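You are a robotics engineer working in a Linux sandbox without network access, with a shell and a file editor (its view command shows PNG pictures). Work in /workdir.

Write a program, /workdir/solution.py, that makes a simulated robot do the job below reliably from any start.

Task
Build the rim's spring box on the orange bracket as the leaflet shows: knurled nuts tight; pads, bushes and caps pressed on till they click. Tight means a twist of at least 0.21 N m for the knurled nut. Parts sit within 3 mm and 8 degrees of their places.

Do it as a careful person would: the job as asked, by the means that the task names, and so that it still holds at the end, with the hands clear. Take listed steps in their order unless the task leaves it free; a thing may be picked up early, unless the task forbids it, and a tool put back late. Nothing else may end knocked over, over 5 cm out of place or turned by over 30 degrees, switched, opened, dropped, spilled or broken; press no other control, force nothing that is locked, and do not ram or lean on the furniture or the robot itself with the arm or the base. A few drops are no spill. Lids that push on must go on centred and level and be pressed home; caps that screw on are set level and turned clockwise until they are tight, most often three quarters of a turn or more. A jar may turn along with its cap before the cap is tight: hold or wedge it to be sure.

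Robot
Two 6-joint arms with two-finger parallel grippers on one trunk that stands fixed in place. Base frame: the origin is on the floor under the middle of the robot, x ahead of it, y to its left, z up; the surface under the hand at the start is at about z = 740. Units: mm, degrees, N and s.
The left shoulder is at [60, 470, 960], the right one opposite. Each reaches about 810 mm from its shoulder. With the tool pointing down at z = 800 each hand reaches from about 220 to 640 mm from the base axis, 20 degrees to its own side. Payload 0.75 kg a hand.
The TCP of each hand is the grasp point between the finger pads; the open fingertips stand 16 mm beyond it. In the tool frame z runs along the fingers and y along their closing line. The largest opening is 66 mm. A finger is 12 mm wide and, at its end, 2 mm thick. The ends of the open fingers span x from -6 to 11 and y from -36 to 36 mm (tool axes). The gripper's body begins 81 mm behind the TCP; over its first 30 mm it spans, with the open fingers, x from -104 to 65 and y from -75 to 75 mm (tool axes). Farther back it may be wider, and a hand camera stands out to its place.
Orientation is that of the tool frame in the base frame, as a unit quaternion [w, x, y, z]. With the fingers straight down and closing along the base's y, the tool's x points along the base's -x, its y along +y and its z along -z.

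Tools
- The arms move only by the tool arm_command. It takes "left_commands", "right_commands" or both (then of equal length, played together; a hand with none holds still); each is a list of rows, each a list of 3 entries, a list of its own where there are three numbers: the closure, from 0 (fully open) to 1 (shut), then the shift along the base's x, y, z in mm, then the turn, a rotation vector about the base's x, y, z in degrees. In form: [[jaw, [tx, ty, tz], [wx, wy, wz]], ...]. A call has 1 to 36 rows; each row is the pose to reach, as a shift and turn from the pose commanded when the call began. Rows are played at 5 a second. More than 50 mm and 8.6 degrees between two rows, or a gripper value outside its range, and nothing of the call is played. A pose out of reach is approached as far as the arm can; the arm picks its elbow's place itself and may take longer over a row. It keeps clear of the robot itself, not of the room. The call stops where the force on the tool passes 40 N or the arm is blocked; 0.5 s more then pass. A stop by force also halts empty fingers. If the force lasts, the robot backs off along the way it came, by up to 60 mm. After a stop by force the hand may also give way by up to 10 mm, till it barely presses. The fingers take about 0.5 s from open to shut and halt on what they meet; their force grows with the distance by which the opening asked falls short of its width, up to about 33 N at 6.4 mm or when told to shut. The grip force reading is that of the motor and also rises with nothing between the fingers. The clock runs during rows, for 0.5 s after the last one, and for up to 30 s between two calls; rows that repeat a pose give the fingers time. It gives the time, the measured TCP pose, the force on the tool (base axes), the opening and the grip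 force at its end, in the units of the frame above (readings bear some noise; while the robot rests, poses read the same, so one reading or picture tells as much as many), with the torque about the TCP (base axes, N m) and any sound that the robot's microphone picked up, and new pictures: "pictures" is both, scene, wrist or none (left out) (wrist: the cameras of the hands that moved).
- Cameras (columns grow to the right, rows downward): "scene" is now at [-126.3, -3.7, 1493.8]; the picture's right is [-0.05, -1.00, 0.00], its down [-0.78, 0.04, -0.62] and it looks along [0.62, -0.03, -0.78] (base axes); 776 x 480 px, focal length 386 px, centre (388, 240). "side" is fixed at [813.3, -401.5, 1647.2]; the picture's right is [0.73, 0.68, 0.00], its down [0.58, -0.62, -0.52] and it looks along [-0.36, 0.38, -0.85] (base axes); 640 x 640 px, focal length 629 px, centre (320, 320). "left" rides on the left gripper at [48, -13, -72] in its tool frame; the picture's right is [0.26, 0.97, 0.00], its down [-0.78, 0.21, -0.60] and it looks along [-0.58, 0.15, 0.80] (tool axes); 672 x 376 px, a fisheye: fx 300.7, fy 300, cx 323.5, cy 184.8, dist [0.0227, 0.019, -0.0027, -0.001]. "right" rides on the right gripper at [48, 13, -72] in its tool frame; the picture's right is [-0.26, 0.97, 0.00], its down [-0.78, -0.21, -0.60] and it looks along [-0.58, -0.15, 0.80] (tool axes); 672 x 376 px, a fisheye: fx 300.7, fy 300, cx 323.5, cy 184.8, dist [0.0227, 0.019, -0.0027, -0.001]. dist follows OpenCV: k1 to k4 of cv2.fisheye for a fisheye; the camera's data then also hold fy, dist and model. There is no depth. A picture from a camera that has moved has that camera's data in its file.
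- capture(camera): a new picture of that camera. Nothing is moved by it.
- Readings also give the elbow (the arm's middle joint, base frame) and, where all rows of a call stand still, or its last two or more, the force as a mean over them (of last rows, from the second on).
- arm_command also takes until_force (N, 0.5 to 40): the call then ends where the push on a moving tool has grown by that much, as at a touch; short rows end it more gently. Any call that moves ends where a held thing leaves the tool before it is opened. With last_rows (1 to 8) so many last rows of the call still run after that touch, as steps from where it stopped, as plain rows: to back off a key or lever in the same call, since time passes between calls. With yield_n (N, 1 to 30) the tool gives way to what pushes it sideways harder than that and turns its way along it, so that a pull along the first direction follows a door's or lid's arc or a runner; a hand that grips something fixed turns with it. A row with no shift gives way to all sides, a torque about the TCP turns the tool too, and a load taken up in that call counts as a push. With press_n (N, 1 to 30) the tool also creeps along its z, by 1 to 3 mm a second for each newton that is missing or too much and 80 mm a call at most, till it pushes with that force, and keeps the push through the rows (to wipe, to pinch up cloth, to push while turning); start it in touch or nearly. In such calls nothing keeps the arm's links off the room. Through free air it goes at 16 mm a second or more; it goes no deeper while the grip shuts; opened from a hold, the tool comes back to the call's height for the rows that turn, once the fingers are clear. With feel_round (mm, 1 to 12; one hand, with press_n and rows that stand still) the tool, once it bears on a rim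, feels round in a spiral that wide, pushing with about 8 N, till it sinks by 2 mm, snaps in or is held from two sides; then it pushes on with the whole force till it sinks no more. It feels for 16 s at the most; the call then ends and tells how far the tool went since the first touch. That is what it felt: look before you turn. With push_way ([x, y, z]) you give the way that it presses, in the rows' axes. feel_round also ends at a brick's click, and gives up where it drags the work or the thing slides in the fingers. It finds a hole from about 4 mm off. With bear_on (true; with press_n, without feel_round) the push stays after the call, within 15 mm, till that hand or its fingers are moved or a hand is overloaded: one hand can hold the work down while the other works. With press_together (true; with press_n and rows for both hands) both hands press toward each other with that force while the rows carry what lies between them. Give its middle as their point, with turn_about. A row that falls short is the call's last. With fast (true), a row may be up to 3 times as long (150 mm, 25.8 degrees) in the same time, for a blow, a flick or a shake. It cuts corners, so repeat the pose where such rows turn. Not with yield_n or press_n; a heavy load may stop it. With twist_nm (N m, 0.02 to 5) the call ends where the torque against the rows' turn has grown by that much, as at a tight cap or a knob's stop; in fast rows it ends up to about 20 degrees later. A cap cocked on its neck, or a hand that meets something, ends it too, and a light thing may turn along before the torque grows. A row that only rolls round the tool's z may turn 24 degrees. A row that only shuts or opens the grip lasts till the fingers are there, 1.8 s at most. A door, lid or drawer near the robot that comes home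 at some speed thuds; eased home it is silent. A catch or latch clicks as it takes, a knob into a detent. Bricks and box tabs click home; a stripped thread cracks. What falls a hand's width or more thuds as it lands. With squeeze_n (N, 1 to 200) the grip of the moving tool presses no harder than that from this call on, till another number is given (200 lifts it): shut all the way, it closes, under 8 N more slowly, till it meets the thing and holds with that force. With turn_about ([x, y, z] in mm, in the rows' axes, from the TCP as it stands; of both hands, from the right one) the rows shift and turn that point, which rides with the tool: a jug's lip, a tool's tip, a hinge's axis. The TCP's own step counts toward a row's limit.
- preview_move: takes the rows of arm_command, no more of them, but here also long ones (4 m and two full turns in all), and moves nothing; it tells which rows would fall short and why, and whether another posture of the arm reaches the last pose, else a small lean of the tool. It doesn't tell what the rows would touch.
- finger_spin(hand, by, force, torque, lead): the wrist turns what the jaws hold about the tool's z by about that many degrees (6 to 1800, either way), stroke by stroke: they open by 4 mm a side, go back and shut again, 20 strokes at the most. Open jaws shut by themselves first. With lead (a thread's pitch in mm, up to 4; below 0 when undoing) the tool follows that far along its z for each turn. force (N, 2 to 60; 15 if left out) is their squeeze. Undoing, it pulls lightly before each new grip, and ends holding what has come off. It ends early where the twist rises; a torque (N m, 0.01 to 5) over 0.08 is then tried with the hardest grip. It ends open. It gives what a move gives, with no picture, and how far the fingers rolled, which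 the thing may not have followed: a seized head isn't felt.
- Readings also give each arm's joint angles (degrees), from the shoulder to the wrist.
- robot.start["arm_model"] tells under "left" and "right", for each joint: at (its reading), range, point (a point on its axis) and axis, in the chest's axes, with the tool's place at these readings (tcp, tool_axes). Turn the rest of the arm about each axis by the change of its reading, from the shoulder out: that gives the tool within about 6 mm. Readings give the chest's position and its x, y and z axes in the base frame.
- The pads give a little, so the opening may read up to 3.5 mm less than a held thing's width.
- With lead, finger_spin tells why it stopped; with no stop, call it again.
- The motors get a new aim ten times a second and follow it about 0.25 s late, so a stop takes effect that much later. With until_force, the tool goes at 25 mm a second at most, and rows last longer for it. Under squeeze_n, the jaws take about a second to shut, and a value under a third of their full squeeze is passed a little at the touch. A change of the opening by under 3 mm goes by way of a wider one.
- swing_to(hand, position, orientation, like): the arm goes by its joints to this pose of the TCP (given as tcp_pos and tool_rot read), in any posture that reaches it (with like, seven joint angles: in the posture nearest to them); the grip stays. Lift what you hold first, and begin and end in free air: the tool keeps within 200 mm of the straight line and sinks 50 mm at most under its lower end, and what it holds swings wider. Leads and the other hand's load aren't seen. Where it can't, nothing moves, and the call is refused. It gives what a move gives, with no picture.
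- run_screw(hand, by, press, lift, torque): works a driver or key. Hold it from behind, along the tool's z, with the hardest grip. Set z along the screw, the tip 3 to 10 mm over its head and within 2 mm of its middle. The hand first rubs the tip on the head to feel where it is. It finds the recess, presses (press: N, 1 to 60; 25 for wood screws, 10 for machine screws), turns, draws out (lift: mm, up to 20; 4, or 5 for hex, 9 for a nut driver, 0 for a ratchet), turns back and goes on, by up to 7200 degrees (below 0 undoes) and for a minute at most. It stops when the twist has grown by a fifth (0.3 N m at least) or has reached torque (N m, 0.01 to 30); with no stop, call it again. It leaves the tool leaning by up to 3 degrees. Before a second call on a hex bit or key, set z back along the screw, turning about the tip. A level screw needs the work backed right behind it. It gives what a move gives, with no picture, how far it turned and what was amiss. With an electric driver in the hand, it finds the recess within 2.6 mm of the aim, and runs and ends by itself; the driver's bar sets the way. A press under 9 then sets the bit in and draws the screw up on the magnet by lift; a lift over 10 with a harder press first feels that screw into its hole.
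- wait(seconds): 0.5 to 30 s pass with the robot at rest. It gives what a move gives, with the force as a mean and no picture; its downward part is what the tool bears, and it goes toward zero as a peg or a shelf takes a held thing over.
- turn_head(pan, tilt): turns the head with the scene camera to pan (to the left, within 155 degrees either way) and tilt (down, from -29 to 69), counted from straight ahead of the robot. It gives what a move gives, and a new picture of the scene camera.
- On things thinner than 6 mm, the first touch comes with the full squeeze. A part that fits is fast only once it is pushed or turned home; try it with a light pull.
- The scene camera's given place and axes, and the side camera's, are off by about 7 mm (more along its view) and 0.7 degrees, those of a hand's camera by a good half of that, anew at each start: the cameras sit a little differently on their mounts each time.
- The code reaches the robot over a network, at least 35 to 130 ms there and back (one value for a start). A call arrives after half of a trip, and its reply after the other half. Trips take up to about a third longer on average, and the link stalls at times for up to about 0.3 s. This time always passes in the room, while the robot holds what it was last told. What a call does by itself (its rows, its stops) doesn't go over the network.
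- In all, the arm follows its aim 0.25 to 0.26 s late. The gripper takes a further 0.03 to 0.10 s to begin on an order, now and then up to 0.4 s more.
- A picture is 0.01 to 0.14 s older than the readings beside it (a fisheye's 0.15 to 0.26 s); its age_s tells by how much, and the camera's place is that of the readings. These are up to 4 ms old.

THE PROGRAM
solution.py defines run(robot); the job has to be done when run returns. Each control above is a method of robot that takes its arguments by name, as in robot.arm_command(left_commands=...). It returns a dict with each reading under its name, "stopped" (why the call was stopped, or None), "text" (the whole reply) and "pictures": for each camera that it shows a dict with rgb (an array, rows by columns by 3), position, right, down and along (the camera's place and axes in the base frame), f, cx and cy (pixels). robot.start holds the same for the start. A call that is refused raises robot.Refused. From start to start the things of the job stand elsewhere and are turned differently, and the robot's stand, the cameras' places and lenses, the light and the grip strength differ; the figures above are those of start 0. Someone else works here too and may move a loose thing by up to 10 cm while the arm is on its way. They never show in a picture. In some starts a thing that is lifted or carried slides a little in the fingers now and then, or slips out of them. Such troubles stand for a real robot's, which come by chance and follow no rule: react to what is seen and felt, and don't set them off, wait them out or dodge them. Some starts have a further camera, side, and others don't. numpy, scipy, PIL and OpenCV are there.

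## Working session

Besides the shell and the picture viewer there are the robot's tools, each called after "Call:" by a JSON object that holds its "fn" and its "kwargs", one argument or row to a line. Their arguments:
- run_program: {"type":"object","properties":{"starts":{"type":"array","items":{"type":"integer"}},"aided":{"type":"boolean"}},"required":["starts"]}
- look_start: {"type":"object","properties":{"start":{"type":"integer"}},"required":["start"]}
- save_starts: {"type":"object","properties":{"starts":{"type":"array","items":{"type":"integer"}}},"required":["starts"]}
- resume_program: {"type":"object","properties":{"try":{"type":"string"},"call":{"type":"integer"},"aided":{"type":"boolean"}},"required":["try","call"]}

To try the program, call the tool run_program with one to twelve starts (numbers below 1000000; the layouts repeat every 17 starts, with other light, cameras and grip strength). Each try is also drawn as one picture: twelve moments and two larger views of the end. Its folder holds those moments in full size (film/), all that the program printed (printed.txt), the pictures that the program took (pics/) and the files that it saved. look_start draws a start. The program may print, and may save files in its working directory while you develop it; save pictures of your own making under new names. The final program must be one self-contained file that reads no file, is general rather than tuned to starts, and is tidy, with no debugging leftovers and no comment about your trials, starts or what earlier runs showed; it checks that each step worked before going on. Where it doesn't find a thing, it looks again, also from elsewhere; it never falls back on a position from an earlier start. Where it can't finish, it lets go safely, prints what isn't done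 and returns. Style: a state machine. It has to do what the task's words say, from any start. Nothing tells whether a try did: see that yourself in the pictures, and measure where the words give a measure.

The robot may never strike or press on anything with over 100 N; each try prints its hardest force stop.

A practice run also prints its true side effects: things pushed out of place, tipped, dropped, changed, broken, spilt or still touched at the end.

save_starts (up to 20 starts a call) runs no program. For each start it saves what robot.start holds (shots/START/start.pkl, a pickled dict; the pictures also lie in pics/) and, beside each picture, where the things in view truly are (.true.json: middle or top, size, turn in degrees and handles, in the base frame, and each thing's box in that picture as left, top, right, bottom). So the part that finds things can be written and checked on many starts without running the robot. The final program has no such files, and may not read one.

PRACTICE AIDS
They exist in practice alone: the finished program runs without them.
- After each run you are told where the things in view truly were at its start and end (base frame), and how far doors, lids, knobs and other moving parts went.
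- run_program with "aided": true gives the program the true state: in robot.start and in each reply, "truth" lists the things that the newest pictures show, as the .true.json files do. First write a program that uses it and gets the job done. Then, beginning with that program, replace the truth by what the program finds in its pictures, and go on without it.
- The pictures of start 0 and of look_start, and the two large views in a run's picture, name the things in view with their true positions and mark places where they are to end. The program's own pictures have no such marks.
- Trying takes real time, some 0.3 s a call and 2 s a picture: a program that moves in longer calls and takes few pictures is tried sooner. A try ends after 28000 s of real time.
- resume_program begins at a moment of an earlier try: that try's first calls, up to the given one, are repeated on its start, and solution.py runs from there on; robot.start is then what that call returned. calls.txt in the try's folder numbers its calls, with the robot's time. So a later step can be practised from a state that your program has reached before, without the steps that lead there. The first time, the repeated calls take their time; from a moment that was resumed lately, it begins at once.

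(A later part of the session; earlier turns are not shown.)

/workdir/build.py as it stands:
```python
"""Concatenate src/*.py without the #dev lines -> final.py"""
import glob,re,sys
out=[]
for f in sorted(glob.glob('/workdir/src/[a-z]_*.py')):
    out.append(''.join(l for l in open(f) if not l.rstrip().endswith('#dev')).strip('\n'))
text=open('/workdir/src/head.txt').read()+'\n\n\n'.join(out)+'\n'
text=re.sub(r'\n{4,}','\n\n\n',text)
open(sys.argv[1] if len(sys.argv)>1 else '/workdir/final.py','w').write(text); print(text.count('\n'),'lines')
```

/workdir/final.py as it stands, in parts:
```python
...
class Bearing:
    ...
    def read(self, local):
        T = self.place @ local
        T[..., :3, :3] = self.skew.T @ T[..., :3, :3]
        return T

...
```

```bash
cd /workdir; cat src/g_job.py
```

```text
from f_plans import *  #dev

# ----------------------------------------------------------------------------
# Skills
# ----------------------------------------------------------------------------

HEAD_ANGLES = [(0.0, 48.0), (-12.0, 56.0), (12.0, 42.0)]


class Missing(Trouble):
    """A part is not where it was thought to be."""


def squared(pose):
    """A part's pose in the tool's frame, once the fingers have turned it square to their faces."""
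    nearest = pose[:3, np.argmax(np.abs(pose[1, :3]))]
    if abs(pose[1, 2]) < 0.7 and abs(nearest[1]) < 0.999:
        return pose
    turn = Rotation.align_vectors([[0, np.sign(nearest[1]), 0]], [nearest])[0].as_matrix()
    return frame(TIP - turn @ TIP, turn) @ pose


class Job:
    """What the two hands can do with the kit."""

    def __init__(self, robot):
        self.link = Link(robot)
        self.hands = {side: Hand(self.link, side) for side in SHOULDERS}
        self.world = World(self.link)

    def other(self, hand):
        return self.hands['left' if hand.side == 'right' else 'right']

    # Looking

    def survey(self):
        """Find all sites anew with the head, from other angles if need be; gives the picture."""
        for hand in self.hands.values():
            hand.park()
            hand.bearings.clear()
        for pan, tilt in HEAD_ANGLES:
            picture = self.world.head_picture(pan, tilt)
            missing = self.world.survey(picture)
            if not missing:
                return picture
        raise Trouble(f'the {missing[0]} is not to be seen')

    def look(self, hand, site, doubt=3.0):
        picture = hand.photograph()
        seen = self.world.sight(hand, site, picture, doubt)
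        if seen is None:
            raise Trouble(f'the {site} is not where it was')
        return picture, seen

    def viewpoint(self, hand, site, point, distance, turn=0.0):
        """A pose, clear of everything, from which the hand sees a point of a site between its open fingers."""
        bearing, things = self.world.bearing(hand, site), self.world.around(site)
        target, body = carry(bearing.place, point), gripper_points(hand.side, FULL_OPENING)
        heading_out = rot(z=outward(hand.side, target))
        for more in (0, 20, 40, 70, 110):
            spot = (-5 if distance > 100 else -25, 0, distance + more)
            views = [tool_at(target, heading_out @ rot(y=-lean) @ pointing(turn), spot) for lean in range(0, 46, 5)]
            view = next((view for view in views if stretch(hand.side, view) < EASY_STRETCH), views[-1])
            if clearance(things, carry(bearing.local(view), body)) > 18:
                break
        return view

    def get_bearing(self, hand, site, point):
        """Have a first look at a site from well above, if this hand has not seen it yet."""
        bearing = self.world.bearing(hand, site)
        if not bearing.known and site != 'table':
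            hand.travel(self.viewpoint(hand, site, point, 115))
            self.look(hand, site, 30)
        return bearing

    def rehearse(self, hand, tool):
        """Look at the bracket with the open hand from a pose in which a load will hide much of it."""
        hand.opening = FULL_OPENING
        bearing = self.get_bearing(hand, 'bracket', HINGE)
        hand.travel(bearing.read(tool))
        self.look(hand, 'bracket', 8)

    def inspect(self, hand, part, seat, span):
        """How far along its axis, within a span, a part sits from its seat; None if it is not there."""
        picture, seen = self.look(hand, 'bracket', 8)
        hiders = hand.in_view() + placed(self.world.solids('bracket', part), seen)
        half, guess = np.ptp(span) / 2, seen @ seat @ frame(np.mean(span) * UP)
        found, fit = find_part(picture, part.kind.face, frame(), guess, hiders, (1.5, 1.5, half, 0, 0, 0), (0.7, 0.7, half, 1, 1, 1))
        log('INSPECT', part.name, untwist(inv(seen @ seat) @ found), round(fit.share, 2), round(fit.cover, 2), truth(part.name))  #dev
        if part.name == 'spring' and fit.share < 0.5:
            return CUP_RIM if fit.cover > 0.75 else None
        return (inv(seen @ seat) @ found)[2, 3] if fit.share > 0.4 and fit.cover > 0.4 else None

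    def look_for(self, hand, part, point, distance, turn=0.0):
        """Look round a point of the table for a part; gives finds as (score, site, pose), best first."""
        world = self.world
        hand.opening = FULL_OPENING
        hand.travel(self.viewpoint(hand, 'table', point, distance, turn))
        picture = hand.photograph()
        away = {site: clearance(world.solids(site)[:1], carry(world.seen_from(site, 'table'), [point]))
                for site in world.places if site != 'table' and world.solids(site)}
        if min(away.values()) < 130:
            world.sight(hand, min(away, key=away.get), picture, 8)
        views = {site: world.expect(hand, site) for site in (*away, 'table')}
        scene = hand.in_view() + world.scene(views)
        finds = []
        for _, site, foot in world.leads(picture, views, scene, part.kind):
            if distance > 100 or length(carry(world.seen_from('table', site), foot) - point) < 25 + part.kind.height / 2:
                score, pose = identify(picture, part.kind, views[site] @ frame(foot), scene)
                finds.append((score, site, inv(views[site]) @ pose))
        finds.sort(key=lambda find: -find[0])
        log('LOOK FOR', part.name, np.array(point), distance, [(round(s, 2), site, world.on_table(site, p, part).round().tolist(), p[:3, 2].round(1).tolist()) for s, site, p in finds], truth(part.name), keep('hunt', picture, [(part.kind.solids, views[site] @ p, scene) for _, site, p in finds], views=views, scene=scene, name=part.name, places=world.places.copy(), floors={s: world.floors(s) for s in views if s != 'table'}))  #dev
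        return finds

    def confirm(self, part, site, pose):
        """Look closely at a find, along its axis if it lies; gives whether it is the part, and notes where."""
        for _ in range(2):
            point = self.world.on_table(site, pose, part)
            hand, turn = self.nearer_hand(point), 0.0
            axis = self.world.seen_from('table', site)[:3, :3] @ pose[:3, 2]
            if abs(axis[2]) < 0.5:
                turn = wrap(2 * (np.degrees(np.arctan2(axis[1], axis[0])) - outward(hand.side, point))) / 2
            finds = self.look_for(hand, part, point, 60 + 0.25 * part.kind.height, turn)
            if not finds or finds[0][0] < 0.55:
                return False
            _, site, pose = finds[0]
            if abs(pose[2, 2]) > 0.5:
                break
        part.site, part.pose, part.strayed = site, pose, True
        return True

    def nearer_hand(self, point):
        """The hand on a point's side of the table, with the other one out of its way."""
        hand = self.hands['left' if point[1] > 0 else 'right']
        self.other(hand).park()
        return hand

    def still_there(self, part):
        """Whether a part lies just where it is thought to."""
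        point = self.world.on_table(part.site, part.pose, part)
        hand = self.nearer_hand(point)
        hand.opening = FULL_OPENING
        hand.travel(self.viewpoint(hand, 'table', point, 60 + 0.25 * part.kind.height))
        try:
            return self.locate(hand, part, part.kind.tumbling_holds()[0], True) > 0.6
        except Trouble:
            return False

    def hunt(self, part, last):
        """Look for a stray part: where the head sees something like it, round its last place, then all over."""
        world, picture = self.world, self.survey()
        views = {site: inv(picture.told) @ place for site, place in world.places.items()}
        scene = world.scene(views) + [placed([HAND_BULK], inv(picture.told) @ hand.pose)[0] for hand in self.hands.values()]
        leads = [(score, carry(world.seen_from('table', site), foot))
                 for score, site, foot in world.leads(picture, views, scene, part.kind)]
        leads.sort(key=lambda lead: length(lead[1] - last) / 800 - lead[0])
        log('HUNT', part.name, last, [(round(float(s), 2), p.round().tolist()) for s, p in leads], keep('head', picture, [], views=views, scene=world.scene(views), name=part.name, places=world.places.copy(), floors={s: world.floors(s) for s in views if s != 'table'}))  #dev
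        points = [point for _, point in leads[:1]] + [last] + [point for _, point in leads[1:]]
        points += [np.array([x, y, 0.0]) for y in (-220, -1, 220) for x in (330, 560)]
        for k, point in enumerate(points):
            if all(length(point - earlier) > 40 for earlier in points[:k]):
                finds = self.look_for(self.nearer_hand(point), part, point, 125)
                if any(self.confirm(part, site, pose) for score, site, pose in finds[:2] if score > 0.4):
                    return True
        return False

    # Moving the bracket

    def bracket_places(self):
        """Where the bracket stands by what each hand has seen of it since the survey."""
        bearings = [hand.bearings.get('bracket') for hand in self.hands.values()]
        return [self.world.places['bracket'] @ inv(bearing.first) @ bearing.place
                for bearing in bearings if bearing and bearing.known]

    def drag(self, goal):
        """Take the bracket by a lug, at its corner once the hinge is in the way, and slide it to a spot (x, y, heading)."""
        world, place = self.world, self.world.places['bracket']
        x, z, opening = (-35.5, 31, 20) if world.part('rocker').fitted else (-50, 27, 36)
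        grips = [(self.hands[side], tool_at((x, 52 * way, z), pointing(0, lean)))
                 for lean in range(0, 50, 3) for side, way in (('left', 1), ('right', -1))]
        hand, grip = next((pair for pair in grips if stretch(pair[0].side, place @ pair[1]) < EASY_STRETCH), grips[-1])
        log('drag', hand.side, rotvec(grip[:3, :3] @ pointing(0).T))  #dev
        bearing = world.bearing(hand, 'bracket')
        hand.opening = 36
        hand.travel(bearing.read(shifted(grip, (-20, 0, 85))))
        self.look(hand, 'bracket', 30)
        hand.move(bearing.read(shifted(grip, (0, 0, 38))))
        self.look(hand, 'bracket')
        hand.opening = opening
        hand.move(bearing.read(grip), pace=6)
        hand.settle(bearing.read(grip), 2.0, 2.0)
        hand.jaws(0, squeeze_n=200)
        log('gap', hand.gap)  #dev
        self.look(hand, 'bracket')
        hand.offset = bearing.place[:3, 3] - place[:3, 3]
        body = gripper_points(hand.side, opening)
        path = [p for p in slide_path(world, goal) if clearance(ROOM[1:], carry(p @ grip, body)) > 14]
        held, sag = inv(bearing.place) @ hand.pose, hand.sag
        for want in path + path[-1:]:
            want = shifted(want, hand.offset)
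            now = hand.pose @ inv(held)
            level = frame(now[:3, 3] * [1, 1, 0] + bearing.place[2, 3] * UP, rot(z=heading(now)))
            hand.move(want @ inv(bearing.place) @ level @ held, pace=8, learn=0.5)
            now = hand.pose @ inv(held)
            bearing.place = frame(now[:3, 3], rot(z=heading(now)))
            self.look(hand, 'bracket', 8)
            log('lag', want[:2, 3], offset_of(want, bearing.place), 'sag', hand.sag - sag)  #dev
        hand.sag = sag
        hand.relax()
        hand.jaws(opening)
        hand.rise(30)

    # Taking a part

    def locate(self, hand, part, hold, first):
        """Look at a part from the hand that is about to take it, and correct its place; gives how well it fits."""
        picture, seen = self.look(hand, part.site, 8 if first else 3)
        if part.site == part.name:
            return 1.0
        pivot = inv(part.pose) @ frame(carry(part.pose @ hold, TIP))
        hiders = hand.in_view() + placed(self.world.solids(part.site, part), seen)
        turn = 2.0 if abs(part.pose[2, 2]) < 0.5 else 0.0
        doubt, slack = (6, 6, 0, 0, 0, 0), (4, 4, 0.3, turn / 2, turn / 2, turn)
        if part.strayed:
            slack = (20, 20, 2 if part.site == 'table' else 0.5, turn / 4, turn / 4, 4 * turn)
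            doubt = (27 if part.site == 'table' else 9,) * 2 + (0, 0, 0, 3 * turn) if first else doubt
        found, fit = find_part(picture, part.kind.solids, pivot, seen @ part.pose, hiders, doubt, slack)
        if fit.share < 0.45 or fit.cover < 0.2:
            raise Missing(f'the {part.name} is not where it was')
        part.pose = inv(seen) @ found
        return fit.share

    def pick(self, hand, part, hold):
        """Take a part in a hold, and measure how it sits in the fingers."""
        world, site, width = self.world, part.site, part.kind.width
        hand.opening = width + (14 if part.strayed else 22)
        bearing = self.get_bearing(hand, site, carry(part.pose @ hold, TIP))
        hand.travel(bearing.read(part.pose @ hold @ frame(-42 * UP)))
        self.locate(hand, part, hold, True)
        hand.move(bearing.read(part.pose @ hold @ frame(-24 * UP)), pace=6)
        self.locate(hand, part, hold, False)
        by_touch = part.strayed and part.name == 'washer'
        goal = bearing.read(shifted(part.pose @ hold, 4 * by_touch * UP))
        hand.move(goal, pace=6, learn=0.7)
        hand.settle(goal, 1.2, 1.4)
        if by_touch:
            hand.dip(8, TIP)
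        hand.jaws(0, rows=5, squeeze_n=30)
        log('gap', hand.gap, hand.reading('gripper_force'))  #dev
        if not max(width - 4, 2) < hand.gap < width + (3 if part.kind.is_round else 10):
            raise Missing(f'the {part.name} was missed')
        lying, part.site, part.strayed, hand.load = part.pose, hand.side, False, part

        def take_over():
            off = carry(inv(bearing.local(hand.pose)) @ lying @ hold, TIP) - TIP
            part.pose = frame(off * [1, 0, 1]) @ squared(inv(hold))
            log('  off', off)  #dev

        take_over()
        if site != part.name:
            picture = hand.photograph()
            if part.name != 'pin' and world.sight(hand, site, picture) is not None:
                take_over()
            self.weigh_up(hand, picture, 0.5)

    def tow(self, hand):
        """Slide the held rocker toward the shoulder, which cannot lift it at a long reach."""
        bearing, sag = hand.bearings['rocker'], hand.sag
        offset = bearing.place @ inv(self.world.places['rocker'])
        for place in tow_path(self.world):
            bearing.place = offset @ place
            tools = [bearing.read(hold) for hold, _ in FIN_HOLDS]
            want = next((T for T in tools if stretch(hand.side, T) < EASY_STRETCH), tools[-1])
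            hand.move(want, pace=8, learn=0.3)
            hand.sag = np.clip(hand.sag, sag - 0.8, sag + 0.8)
            log('tow', place[:2, 3], offset_of(want, hand.pose), hand.sag - sag, hand.reading('force'))  #dev
        hand.load.pose = inv(FIN_HOLDS[0][0])
        for _ in range(2):
            hand.move(shifted(want, 40 * UP), pace=8)
        self.weigh_up(hand, hand.photograph(), 4.0)

    def weigh_up(self, hand, picture, slip):
        """Measure how the part sits in the fingers; slip is how far it may have slid in them."""
        part = hand.load
        if not hand.holding:
            raise Trouble(f'the {part.name} has left the fingers')
        pivot = inv(part.pose) @ frame(TIP - [0, 0, 4])
        long = part.name in ('rocker', 'pin')
        swing = 2 * slip if part.name == 'rocker' else 0
        slack = (1 + slip, 0.2 + swing / 5, slip, 0.3 + swing, slip * (0.6 if part.name == 'pin' else 1), 0.3 + 0.5 * long)
        search = (3 + slip, 0, 1.5 + slip, swing, 2 * slip * long, 0)
        down = unit(hand.pose[2, :3] * [-1, 0, -1])
        slides = range(6, 31 if part.name in ('spring', 'rocker') else 7, 6)
        trials = [(0, (0,) * 6), (0, search)] + [(slid, search) for slid in slides if slip >= 2]
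        best, pose = 0.35, part.pose
        for slid, doubt in trials:
            guess = hand.mount @ shifted(part.pose, slid * down)
            found, fit = find_part(picture, part.kind.solids, pivot, guess, hand.fingers_in_view(), doubt, slack)
            if fit.share > best + 0.1 * bool(slid):
                best, pose = fit.share + 0.08, inv(hand.mount) @ found
            if best > 0.8:
                break
        log('  in hand', part.name, untwist(pose @ inv(part.pose)), round(best - 0.08, 2))  #dev
        part.pose = pose

    # Bringing a part to its seat

    def tool_for(self, hand, seat, rise=0.0):
        """The tool's reading that has the held part so far along its axis from a seat."""
        return self.world.bearing(hand, 'bracket').read(seat @ frame(rise * UP) @ inv(hand.load.pose))

    def off_seat(self, hand, seat):
        """Where the held part is in its seat's frame, by the readings."""
        return inv(seat) @ self.world.bearing(hand, 'bracket').local(hand.pose) @ hand.load.pose

    def axis(self, hand, seat):
        return self.world.bearing(hand, 'bracket').place[:3, :3] @ seat[:3, 2]

    def view(self, hand, doubt=3.0, slip=0.3):
        hidden = hand.load.name == 'rocker'
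        self.weigh_up(hand, hand.photograph() if hidden else self.look(hand, 'bracket', doubt)[0], slip)

    def look_round_load(self, hand, seat, rise):
        """Find the bracket from both sides, for a load that hides it from straight above."""
        bearing, seen = self.world.bearing(hand, 'bracket'), []
        for go, aside in ((hand.travel, (75, 45, 0)), (hand.move, (-80, 5, 0))):
            go(self.tool_for(hand, frame(aside) @ seat, rise + 25))
            self.weigh_up(hand, self.look(hand, 'bracket', 8 if bearing.known else 30)[0], 2.0)
            seen.append((bearing.place, frame(R=bearing.skew)))
            log('bearing', bearing.place[:3, 3], heading(bearing.place), rotvec(bearing.skew))  #dev
        bearing.place, skew = (between(first, second, 0.5) for first, second in zip(*seen))
        bearing.skew = skew[:3, :3]
        hand.move(self.tool_for(hand, seat, rise + 25))

    def carry_to(self, hand, seat, rise):
        """Bring the held part near the start of its way to the seat; gives the seat, turned to suit the hand."""
        world, part = self.world, hand.load
        seat, cost = best_approach(world, hand, 'bracket', part, seat, inv(part.pose), rise)
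        log('place', rotvec((seat @ inv(part.pose))[:3, :3] @ pointing(0).T), round(cost, 0))  #dev
        known = world.bearing(hand, 'bracket').known
        if part.name == 'rocker':
            self.look_round_load(hand, seat, rise)
        else:
            hand.travel(shifted(self.tool_for(hand, seat, rise + 12 * np.sign(rise)), (15 if known else 30) * UP))
            self.view(hand, 8 if known else 30, 2.0)
        return seat

    def line_up(self, hand, seat, rise, nose):
        """Set the held part's nose just before the entry, on the line along which it will be fed."""
        for gap, within in ((10, 2.0), (7, 0.6), (7, 0.7), (7, 0.9)):
            point = carry(hand.load.pose, nose * UP)
            way = hand.arc(point) if seat[2, 2] > 0.9 else self.axis(hand, seat) * np.sign(rise)
            hand.settle(shifted(self.tool_for(hand, seat, rise), gap * way), within, 0.45 * gap, point, way)
            self.view(hand)
            point = carry(hand.load.pose, nose * UP)
            miss = carry(hand.pose, point) - carry(self.tool_for(hand, seat, rise), point)
            log('line up', round(length(np.cross(miss, way)), 1), round(miss @ way, 1), rotvec(self.off_seat(hand, seat)[:3, :3]))  #dev
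            if length(np.cross(miss, way)) < 0.8:
                break

    def feed(self, hand, seat, rise):
        """Move the held part along its axis to so far from the seat; gives where it got to."""
        hand.move(self.tool_for(hand, seat, rise), pace=5, learn=0)
        off = self.off_seat(hand, seat)
        log('feed', round(rise, 1), off[:3, 3], rotvec(off[:3, :3]), hand.reading('force'))  #dev
        return off[2, 3]

    def push(self, hand, seat, rise, amount):
        force = hand.push(-np.sign(rise) * self.axis(hand, seat), amount, hand.load.pose[:3, 3])
        off = self.off_seat(hand, seat)  #dev
        log('push', amount, round(force, 1), off[:3, 3], rotvec(off[:3, :3]), hand.reading('force'))  #dev
        return force

    def engage(self, hand, seat, rise, nose):
        """Get the held part past the entry of its seat."""
        out = np.sign(rise)

        def entered():
            return (rise - self.off_seat(hand, seat)[2, 3]) * out > 2.5 or self.link.clicked

        for _ in range(4):
            self.line_up(hand, seat, rise, nose)
            if seat[2, 2] > 0.9:
                hand.dip(self.off_seat(hand, seat)[2, 3] - rise + 4, hand.load.pose[:3, 3])
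                log('dip', self.off_seat(hand, seat)[:3, 3], hand.reading('force'))  #dev
            else:
                self.feed(hand, seat, rise - 4.5 * out)
            if not entered():
                self.push(hand, seat, rise, 5)
            if not entered():
                log('MISSED at', self.off_seat(hand, seat)[:3, 3])  #dev
                hand.feel_round(-out * self.axis(hand, seat), 6)
                log('felt', self.off_seat(hand, seat)[:3, 3])  #dev
                self.view(hand, 8, 1.0)
            if entered():
                return
            hand.relax()
            self.feed(hand, seat, rise + 14 * out)
        raise Trouble(f'the {hand.load.name} does not go on')

    def slide(self, hand, seat, end):
        """Lead the engaged part on to so far from the seat, or till it sticks."""
        at = self.off_seat(hand, seat)[2, 3]
        way = np.sign(end - at)
        for stop in np.linspace(at, end, int(abs(end - at) / 22) + 2)[1:]:
            if (stop - self.feed(hand, seat, stop)) * way > 7:
                break

    def withdraw(self, hand, seat, rise):
        """Lead the held part back out of its seat, if it is in there."""
        off = self.off_seat(hand, seat)[:3, 3]
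        if length(off[:2]) < 8 and (off[2] - rise) * np.sign(rise) < 5:
            self.slide(hand, seat, rise + 14 * np.sign(rise))

    # Letting go

    def let_go(self, hand, pose, site='bracket', room=9):
        part = hand.load
        hand.relax()
        hand.jaws(part.kind.width + room, squeeze_n=200)
        part.site, part.pose, hand.load = site, pose, None

    def lay_down(self, hand, berths, hold=None):
        """Put the held part on the table, in the handiest of some poses there."""
        part = hand.load
        hold = inv(part.pose) if hold is None else hold
        berth, _ = min((best_approach(self.world, hand, 'table', part, berth, hold) for berth in berths),
                       key=lambda option: option[1])
        tool = self.world.bearing(hand, 'table').read(berth @ hold)
        hand.travel(shifted(tool, 30 * UP))
        hand.settle(shifted(tool, 12 * UP), 5, 3)
        hand.dip(hand.pose[2, 3] - tool[2, 3] + 5, TIP)
        log('laid', offset_of(hand.pose, tool), hand.reading('force'))  #dev
        self.let_go(hand, berth, 'table')
        part.strayed = True
        hand.move(hand.pose @ frame(-40 * UP), pace=8)

    def come_clear(self, hand):
        """Open an empty hand a little and lift it off whatever it is at."""
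        if not hand.parked:
            hand.jaws(min(hand.gap + 14, FULL_OPENING), squeeze_n=200)
            hand.rise()
```

```bash
cd /workdir; cat src/d_arm.py
```

```text
from c_kit import *  #dev

# ----------------------------------------------------------------------------
# Arms
# ----------------------------------------------------------------------------

FULL_STRETCH = 596.0
EASY_STRETCH = 585.0
CARRY_Z = TABLE_Z + STUD_TOP + 28
PARKING = {'left': (350.0, 350.0, 1000.0), 'right': (400.0, -350.0, 1000.0)}
# For each joint: by how many degrees its command must lead before it moves, by how many it
# may go in a row, and how soft it is beside the others.
DEAD_BAND = np.array([0.08, 0.95, 0.5, 0.2, 0.25, 0.1])
STRIDE = np.array([5.0, 5.0, 7.0, 9.0, 9.0, 9.0])
SOFTNESS = np.array([1.0, 1.0, 1.0, 3.0, 3.0, 3.0])
SHOULDER = np.array([0.0, 1.0, 0.0, 0.0, 0.0, 0.0])
WRIST = np.array([0.0, 0.0, 0.0, 1.0, 1.0, 1.0])
ROLL = np.array([0.0, 0.0, 0.0, 0.0, 0.0, 1.0])


class Trouble(Exception):
    """A step did not work out."""


class Link:
    """The robot, its latest readings and whether it has heard a click."""

    def __init__(self, robot):
        self.robot = robot
        self.latest = robot.start
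        self.clicked = False
        LINK[0] = self; self.calls = 0  #dev

    def call(self, control, **arguments):
        self.calls += 1  #dev
        try:
            reply = getattr(self.robot, control)(**arguments)
        except self.robot.Refused as refusal:
            raise Trouble(f'{control} was refused: {refusal}') from None
        if reply.get('truth'): TRUTH[0] = reply['truth']  #dev
        if 'time' in reply:
            self.latest = reply
        if said(reply).strip() and control != 'capture': log('SAID', said(reply))  #dev
        self.clicked |= bool(re.search('snap|click', str(reply.get('heard'))))
        return reply


class Chain:
    """An arm's six joints, from the model that the robot gives."""

    def __init__(self, model, chest):
        self.used = np.linalg.norm(model['axis'], axis=1) > 0.5
        self.zero = np.array(model['at'])[self.used]
        self.points = np.array(model['point'])[self.used] + chest
        self.axes = unit(model['axis'])[self.used]
        axes = Rotation.from_matrix(np.transpose(model['tool_axes']))
        self.tool = frame(np.add(model['tcp'], chest), axes.as_matrix())

    def forward(self, angles, point=(0, 0, 0)):
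        """The tool's pose, and how one of its points shifts and turns for a degree of each joint."""
        turns = Rotation.from_rotvec(self.axes * (angles - self.zero)[:, None], degrees=True).as_matrix()
        T, pivots, axes = np.eye(4), [], []
        for pivot, axis, R in zip(self.points, self.axes, turns):
            pivots.append(carry(T, pivot))
            axes.append(T[:3, :3] @ axis)
            T = T @ frame(pivot - R @ pivot, R)
        T = T @ self.tool
        return T, np.c_[np.radians(np.cross(axes, carry(T, point) - pivots)), axes].T

    def pose(self, angles):
        return self.forward(angles)[0]

    def solve(self, goal, angles):
        """Joint angles, near those given, that put the tool at goal."""
        for _ in range(30):
            T, slopes = self.forward(angles)
            step = np.linalg.solve(slopes.T @ slopes + 0.01 * np.eye(6), slopes.T @ offset_of(goal, T))
            angles = angles + step * min(1, 15 / max(np.abs(step).max(), 1e-9))
            if np.abs(step).max() < 0.003:
                break
        return np.r_[angles[:5], wrap(angles[5])]


class Arm:
    """One arm, steered joint by joint in the frame of its own readings.

    Each joint's command leads its goal by the joint's dead band, in the way that it is to go,
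    and by its sag, which is learnt from the moves through free air.
    """

    def __init__(self, link, side):
        self.link, self.side = link, side
        self.chain = Chain(link.latest['arm_model'][side], link.latest['chest position'])
        self.command = self.angles
        self.sag = np.zeros(6)
        self.opening = FULL_OPENING
        self.load = None

    def reading(self, name):
        return self.link.latest[f'{self.side}_{name}']

    @property
    def pose(self):
        w, x, y, z = self.reading('tool_rot')
        return frame(self.reading('tcp_pos'), Rotation.from_quat([x, y, z, w]).as_matrix())

    @property
    def angles(self):
        return self.chain.solve(self.pose, np.array(self.reading('joint angles'))[self.chain.used])

    @property
    def gap(self):
        return self.reading('finger_gap')

    @property
    def jaw(self):
        return float(np.clip(1 - self.opening / FULL_OPENING, 0, 1))

    @property
    def parked(self):
        return length(self.pose[:3, 3] - PARKING[self.side]) < 30

    @property
    def holding(self):
        return self.load is not None and self.gap > max(self.load.kind.width - 4, 2)

    def within_reach(self, T, reach=FULL_STRETCH):
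        """T, drawn in toward the shoulder if the arm is too short for it."""
        wrist = T[:3, 3] - HAND_LENGTH * T[:3, 2] - SHOULDERS[self.side]
        excess = length(wrist[:2]) - np.sqrt(max(reach ** 2 - wrist[2] ** 2, 0))
        return shifted(T, -max(excess, 0) * unit(wrist * [1, 1, 0]))

    def over(self, T):
        """An easy pose above T, in which the hand and its load pass over everything on the table."""
        tilt = rotvec(Rotation.align_vectors([-UP], [T[:3, 2]])[0].as_matrix())
        R = rot(*(unit(tilt) * max(length(tilt) - 28, 0))) @ T[:3, :3]
        points = [TIP, *(carry(self.load.pose, corners_of(self.load.kind.solids)) if self.load else [])]
        height = max(T[2, 3], CARRY_Z - (points @ R[2]).min())
        return self.within_reach(frame((*T[:2, 3], height), R), EASY_STRETCH - 5)

    def play(self, commands, **options):
        """Send a row for each set of joint commands, and more where they lie far apart."""
        rows, last = [], self.command
        for command in commands:
            step = offset_of(self.chain.pose(command), self.chain.pose(last))
            count = int(max(length(step[:3]) / 46, length(step[3:]) / 8.2, *np.abs(command - last) / STRIDE)) + 1
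            rows += list(np.linspace(last, command, count + 1)[1:])
            last = command
        while rows:
            count = 36 if np.ptp([row[5] for row in rows]) < 120 else 20
            batch, rows, start = rows[:count], rows[count:], self.chain.pose(self.command)
            steps = [offset_of(self.chain.pose(row), start).tolist() for row in batch]
            sent = {f'{self.side}_commands': [[self.jaw, step[:3], step[3:]] for step in steps]}
            reply = self.link.call('arm_command', **sent, **options)
            log('      play', len(batch), 'cmd', batch[-1], 'q', self.angles, 'sag', self.sag, round(stretch(self.side, self.pose)), self.reading('force'))  #dev
            self.command = batch[-1]
            if reply['stopped']:
                self.command = self.angles + self.sag
                raise Trouble(f'the {self.side} arm was {reply["stopped"]}')
            if 'out of reach' in reply['text'] and np.abs(self.angles + self.sag - self.command).max() > 2.5:
                self.command = self.angles + self.sag
                raise Trouble(f'the {self.side} arm does not reach')

    def drive(self, path, learn):
        """Lead the joints through a list of angles; learn is the share of the miss put down to sag."""
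        start = last = self.angles
        lead, commands, moved = self.command - start, [], np.zeros(6, bool)
        for angles in path:
            moving = np.abs(angles - last) > 0.004
            lead = np.where(moving, self.sag + DEAD_BAND * np.sign(angles - last), lead)
            commands.append(angles + lead)
            last, moved = angles, moved | moving
        taken_up = self.command + 0.85 * (commands[0] - path[0] + start - self.command)
        self.play([taken_up, taken_up + 0.3 * (commands[0] - taken_up), *commands, commands[-1]])
        self.sag = self.sag + learn * moved * np.clip(last - self.angles, -3, 3)

    def move(self, *stops, pace=36.0, learn=1.0):
        """Go along straight lines through some poses, by at most pace mm a row."""
        last, path = self.pose, [self.angles]
        for stop in stops:
            step = offset_of(stop, last)
            count = int(max(length(step[:3]) / pace, length(step[3:]) / 7)) + 1
            for k in range(count):
                path.append(self.chain.solve(self.within_reach(between(last, stop, (k + 1) / count)), path[-1]))
            last = stop
        self.drive(path[1:], learn)

    def travel(self, goal):
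        """Go up, over everything on the table, and come down on a pose."""
        first, last = self.over(self.pose), self.over(goal)
        halfway = self.chain.pose((self.angles + self.chain.solve(last, self.angles)) / 2)
        self.move(shifted(self.pose, (first - self.pose)[2, 3] / 2 * UP), first,
                  frame((first[:3, 3] + last[:3, 3]) / 2, halfway[:3, :3]),
                  last, shifted(goal, (last - goal)[2, 3] / 2 * UP), goal)

    def rise(self, height=40.0):
        self.move(shifted(self.pose, height * UP), pace=10)

    def park(self):
        if not self.parked:
            self.travel(frame(PARKING[self.side], pointing(0)))

    def trim(self, goal, point, way):
        """Correct the miss of a point of the tool across a way, with the wrist alone.

        The wrist swings back and comes again, since a small step would not break it loose.
        """
        angles = self.angles
        miss = np.r_[carry(goal, point) - carry(self.pose, point), offset_of(goal, self.pose)[3:]]
        weights = block_diag(np.eye(3) - np.outer(way, way), 0.4 * np.eye(3))
        slopes = self.chain.forward(angles, point)[1] * WRIST
        target = angles + np.linalg.lstsq(weights @ slopes, weights @ miss, rcond=None)[0]
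        command = target + self.sag + DEAD_BAND * WRIST
        self.play([command - 1.2 * WRIST, command, command])
        self.sag = self.sag + 0.5 * WRIST * (target - self.angles)

    def settle(self, goal, within, short, point=TIP, way=UP):
        """Bring a point of the tool to its goal, within so many mm across a way and short along it."""
        for attempt in range(9):
            miss = carry(self.pose, point) - carry(goal, point)
            across, along = length(np.cross(miss, way)), abs(miss @ way)
            tilt = length(offset_of(goal, self.pose)[3:])
            log('    settle', miss, round(across, 1), round(miss @ way, 1), 'tilt', round(tilt, 1))  #dev
            ease = 1 + 0.07 * attempt
            if miss @ way > short + 2 and self.reading('force') @ way > 11:
                raise Trouble(f'the {self.side} hand has come down on something')
            if across > 6 or along > short * ease or tilt > 2.2 * ease:
                self.move(*[shifted(goal, 12 * way)] * bool(miss @ way < 10), goal, pace=5, learn=0.7)
            elif across > within * ease:
                self.trim(goal, point, way)
            else:
                return

    def arc(self, point):
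        """The way that a point of the tool rises when the shoulder alone moves."""
        slope = self.chain.forward(self.angles, point)[1][:3] @ SHOULDER
        return unit(slope) * np.sign(slope[2])

    def dip(self, depth, point):
        """Lower a point of the tool by the shoulder alone, the surest way to go a few mm."""
        angles = self.angles
        change = -depth * SHOULDER / (self.chain.forward(angles, point)[1][2] @ SHOULDER)
        rest = angles + self.sag + DEAD_BAND * np.sign(change)
        self.play([rest + change * share for share in (-0.2, 0.33, 0.67, 1, 1)])

    def push(self, way, amount, point=TIP):
        """Push harder along a way, by so many mm of the arm's give; gives the force that way."""
        slopes = way @ self.chain.forward(self.angles, point)[1][:3]
        change = amount * SOFTNESS * slopes / (SOFTNESS * slopes @ slopes)
        self.play([self.command + change * share for share in (0.33, 0.67, 1, 1)])
        return -way @ self.reading('force')

    def feel_round(self, way, force):
        """Push along a way and feel round in a spiral till the load sinks into its seat."""
        rows = {f'{self.side}_commands': [[1.0, [0, 0, 0], [0, 0, 0]]] * 3}
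        self.link.call('arm_command', **rows, press_n=force, feel_round=4.5, push_way=way.tolist())
        self.command = self.angles + self.sag

    def roll(self, angle, pace=21.0, **options):
        """Turn the last joint alone to an angle, by pace degrees a row; gives why it stopped, if it did."""
        while abs(angle - self.command[5]) > 0.01:
            turn = float(np.clip(angle - self.command[5], -min(160, 30 * pace), min(160, 30 * pace)))
            axis = self.chain.forward(self.command)[1][3:] @ ROLL
            shares = [*np.linspace(0, 1, int(abs(turn) / pace) + 2)[1:], 1]
            rows = [[self.jaw, [0, 0, 0], (axis * turn * share).tolist()] for share in shares]
            stopped = self.link.call('arm_command', **{f'{self.side}_commands': rows}, **options)['stopped']
            log('      roll', round(turn), 'q', self.angles, self.reading('torque'), self.reading('force'), self.gap)  #dev
            self.command = self.angles + self.sag if stopped else self.command + turn * ROLL
            if stopped:
                return stopped
        return None

    def true_up(self):
        """Learn the true axis of the commanded pose, so that a roll leaves the other joints at rest.

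        The wrist's joints show how the tool sways in a half turn through free air.
        """
        self.travel(self.within_reach(frame(self.pose[:3, 3] * [1, 1, 0] + (CARRY_Z + 30) * UP, pointing(0)), 500))
        back = self.command[5]
        for end in (90, -90, 90):
            self.roll(-end)
            angles, first = self.angles, self.chain.pose(self.command)
            self.roll(end)
            sway, second = (self.angles - angles)[3:5], self.chain.pose(self.command)
            slopes = np.linalg.inv(self.chain.forward(self.command)[1])[3:5, 3:] @ (second - first)[:3, :2]
            tilt = np.linalg.solve(slopes, sway)
            command = self.chain.solve(second @ frame(R=rot(*tilt)), self.command)
            self.sag, self.command = self.sag + command - self.command, command
            log('true up', sway, tilt.round(2).tolist(), self.sag)  #dev
            if length(sway) < 0.4:
                break
        self.roll(back)

    def relax(self):
        """Stay where the arm is, without pushing on anything."""
        self.play(list(np.linspace(self.command, self.angles + self.sag, 4)[1:]))

    def jaws(self, opening, rows=3, **options):
        self.opening = opening
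        self.play([self.command] * rows, **options)


class Hand(Arm):
    """An arm with its camera, what it holds, and what it knows of where things are."""

    def __init__(self, link, side):
        super().__init__(link, side)
        data = link.latest['pictures'][side]
        self.gains = grey_gains(data['rgb'])
        self.told_mount = inv(Picture(data, self.gains).told) @ self.pose
        self.mount = self.told_mount
        self.skew = np.eye(3)
        self.offset = np.zeros(3)
        self.bearings = {}

    def photograph(self):
        return Picture(self.link.call('capture', camera=self.side)['pictures'][self.side], self.gains)

    def fingers_in_view(self):
        return placed(fingers(self.gap), self.mount)

    def in_view(self):
        """The fingers and what they hold, in the camera's frame."""
        held = placed(self.load.kind.solids, self.mount @ self.load.pose) if self.load else []
        return self.fingers_in_view() + held

    def calibrate(self):
        """Find how the camera really sits, from the outline of the open fingers against the table."""
        for roll in (0, 40, -80):
            if roll:
                self.roll(self.command[5] + roll)
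            if self.find_fingers(self.photograph()):
                return

    def find_fingers(self, picture):
        shape = fingers(FULL_OPENING)
        moves = [frame((x, y, z)) for x in range(-12, 13, 2) for y in range(-10, 11, 2) for z in range(-14, 15, 2)]
        guess, _ = best_guess(picture, shape[:2], self.told_mount, moves, placed(shape[2:], self.told_mount))
        fit = Fit(picture, shape[:2], guess, (5, 5, 5, 0.35, 0.35, 0.35), placed(shape[2:], guess),
                  reaches=(8, 6, 4, 3), step=1.0)
        self.mount = fit.pose
        log(self.side, 'mount', untwist(inv(self.told_mount) @ fit.pose), round(fit.share, 2), keep('cal', picture, [(shape, fit.pose)]))  #dev
        return fit.share > 0.75


class Bearing:
    """How one hand's readings relate to a site: where it stands, and how the tool is skewed there."""

    def __init__(self, place, skew):
        self.place, self.skew, self.first = place, skew, None

    @property
    def known(self):
        return self.first is not None

    def local(self, read):
        return inv(self.place) @ frame(read[:3, 3], self.skew @ read[:3, :3])

    def read(self, local):
        T = self.place @ local
        T[..., :3, :3] = self.skew.T @ T[..., :3, :3]
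        return T

    def learn(self, read, local):
        """Take in that the tool is at local while it reads as read."""
        whole = local[:3, :3] @ read[:3, :3].T
        turn = heading(self.skew) - heading(whole)
        trusted = not self.known and abs(wrap(turn - heading(self.place))) < 6
        level = rot(z=heading(self.place) if trusted else turn)
        self.skew = level @ whole
        self.place = frame(read[:3, 3] - level @ local[:3, 3], level)
        self.first = self.first if self.known else self.place
```

```bash
cd /workdir; rm -rf src_045; cp -r src src_045; python3 build.py && python3 -c "import ast;ast.parse(open('final.py').read());print('ok')"; cat dev/hooks.py; cat S; cat L
```

```text
2392 lines
ok
"""dev-only logging"""
import pickle, numpy as np, time
np.set_printoptions(precision=1,suppress=True,linewidth=220)
N=[0]; LINK=[None]; TRUTH=[None]
def log(*a):
    t=LINK[0].latest['time'] if LINK[0] else 0
    with open('log.txt','a') as f: print(f'[{t:6.1f} #{LINK[0].calls if LINK[0] else 0}]',*a,file=f)
def keep(tag,picture,items,**more):
    N[0]+=1
    name=f'v{N[0]:03d}_{tag.replace(" ","_")}'
    pickle.dump(dict(data=picture.data,gains=picture.gains,items=items,truth=TRUTH[0],**more),open(name+'.pkl','wb'))
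    return name
def ckpt(m,tag):
    l=m.job.link; r,l.robot=l.robot,None; full=l.latest; l.latest={k:v for k,v in full.items() if k!='pictures'}
    pickle.dump(m,open(f'ck_{tag}.pkl','wb')); l.robot,l.latest=r,full
    log('CKPT',tag,'call',l.calls)
def restore(robot,run,tag):
    import glob
    m=pickle.load(open(sorted(glob.glob(f"/workdir/runs/{run}*/ck_{tag}.pkl"),key=len)[0],'rb')); m.job.link.robot=robot; LINK[0]=m.job.link
    import c_kit
    for p in m.world.parts: p.kind=c_kit.KINDS[p.name]
    return m
def said(r):
    return ' | '.join(l for l in r['text'].split('\n') if not l.startswith(('left_','right_','chest','head ','time','left joints','right joints','stops so far')))

NAMES={'bush':'bush','pad':'pad','rocker':'rocker','pin':'hinge pin','pin cap':'pin cap','cup':'cup','spring':'spring','keeper':'keeper','washer':'washer','nut':'nut','thread cap':'thread cap'}
def truth(name):
    t=TRUTH[0]
    if not t: return ''
    if isinstance(t,dict): t=t.get('things',t)
    try: return 'TRUE '+' '.join(str([round(v,1) for v in x['centre']])+('T%d'%x['tilt'] if x.get('tilt',0)>6 else '') for x in t if x['name'].endswith(name)).replace(', ',',')
    except Exception as e: return 'TRUE? '+str(t)[:300]
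#!/bin/bash
# S run : one-line summary of each start
for d in $(ls -d /workdir/runs/$1*|sort -V); do echo "$(basename $d) steps=$(grep -E 'CKPT [0-9]+ ' $d/log.txt|tail -1|awk '{print $(NF-2)}') $(grep -E 'TROUBLE|Error|DOUBTS' $d/log.txt | sed 's/^\[ *\([0-9]*\)[.0-9]* #\([0-9]*\)\]/#\2/; s/TROUBLE //; s/; the commanded.*//; s/stopped: stopped in row//' | cut -c1-${W:-95} | head -${N:-6} | tr '\n' '|')"; done
#!/bin/bash
# L run [from-pattern] [grep -v pattern]
f=$(ls -d /workdir/runs/$1*|head -1)/log.txt
sed -n "/${2:-.}/,\$p" $f | sed 's/ spread \[[^]]*\]//; s/  */ /g; s/\[ /[/g; s/ \]/]/g; s/^\[[0-9.]* #\([0-9]*\)\]/\1/' | grep -Ev "${3:-NOTHING}|^ *File|^ *~|^ *\^" | cut -c1-${W:-150}
```

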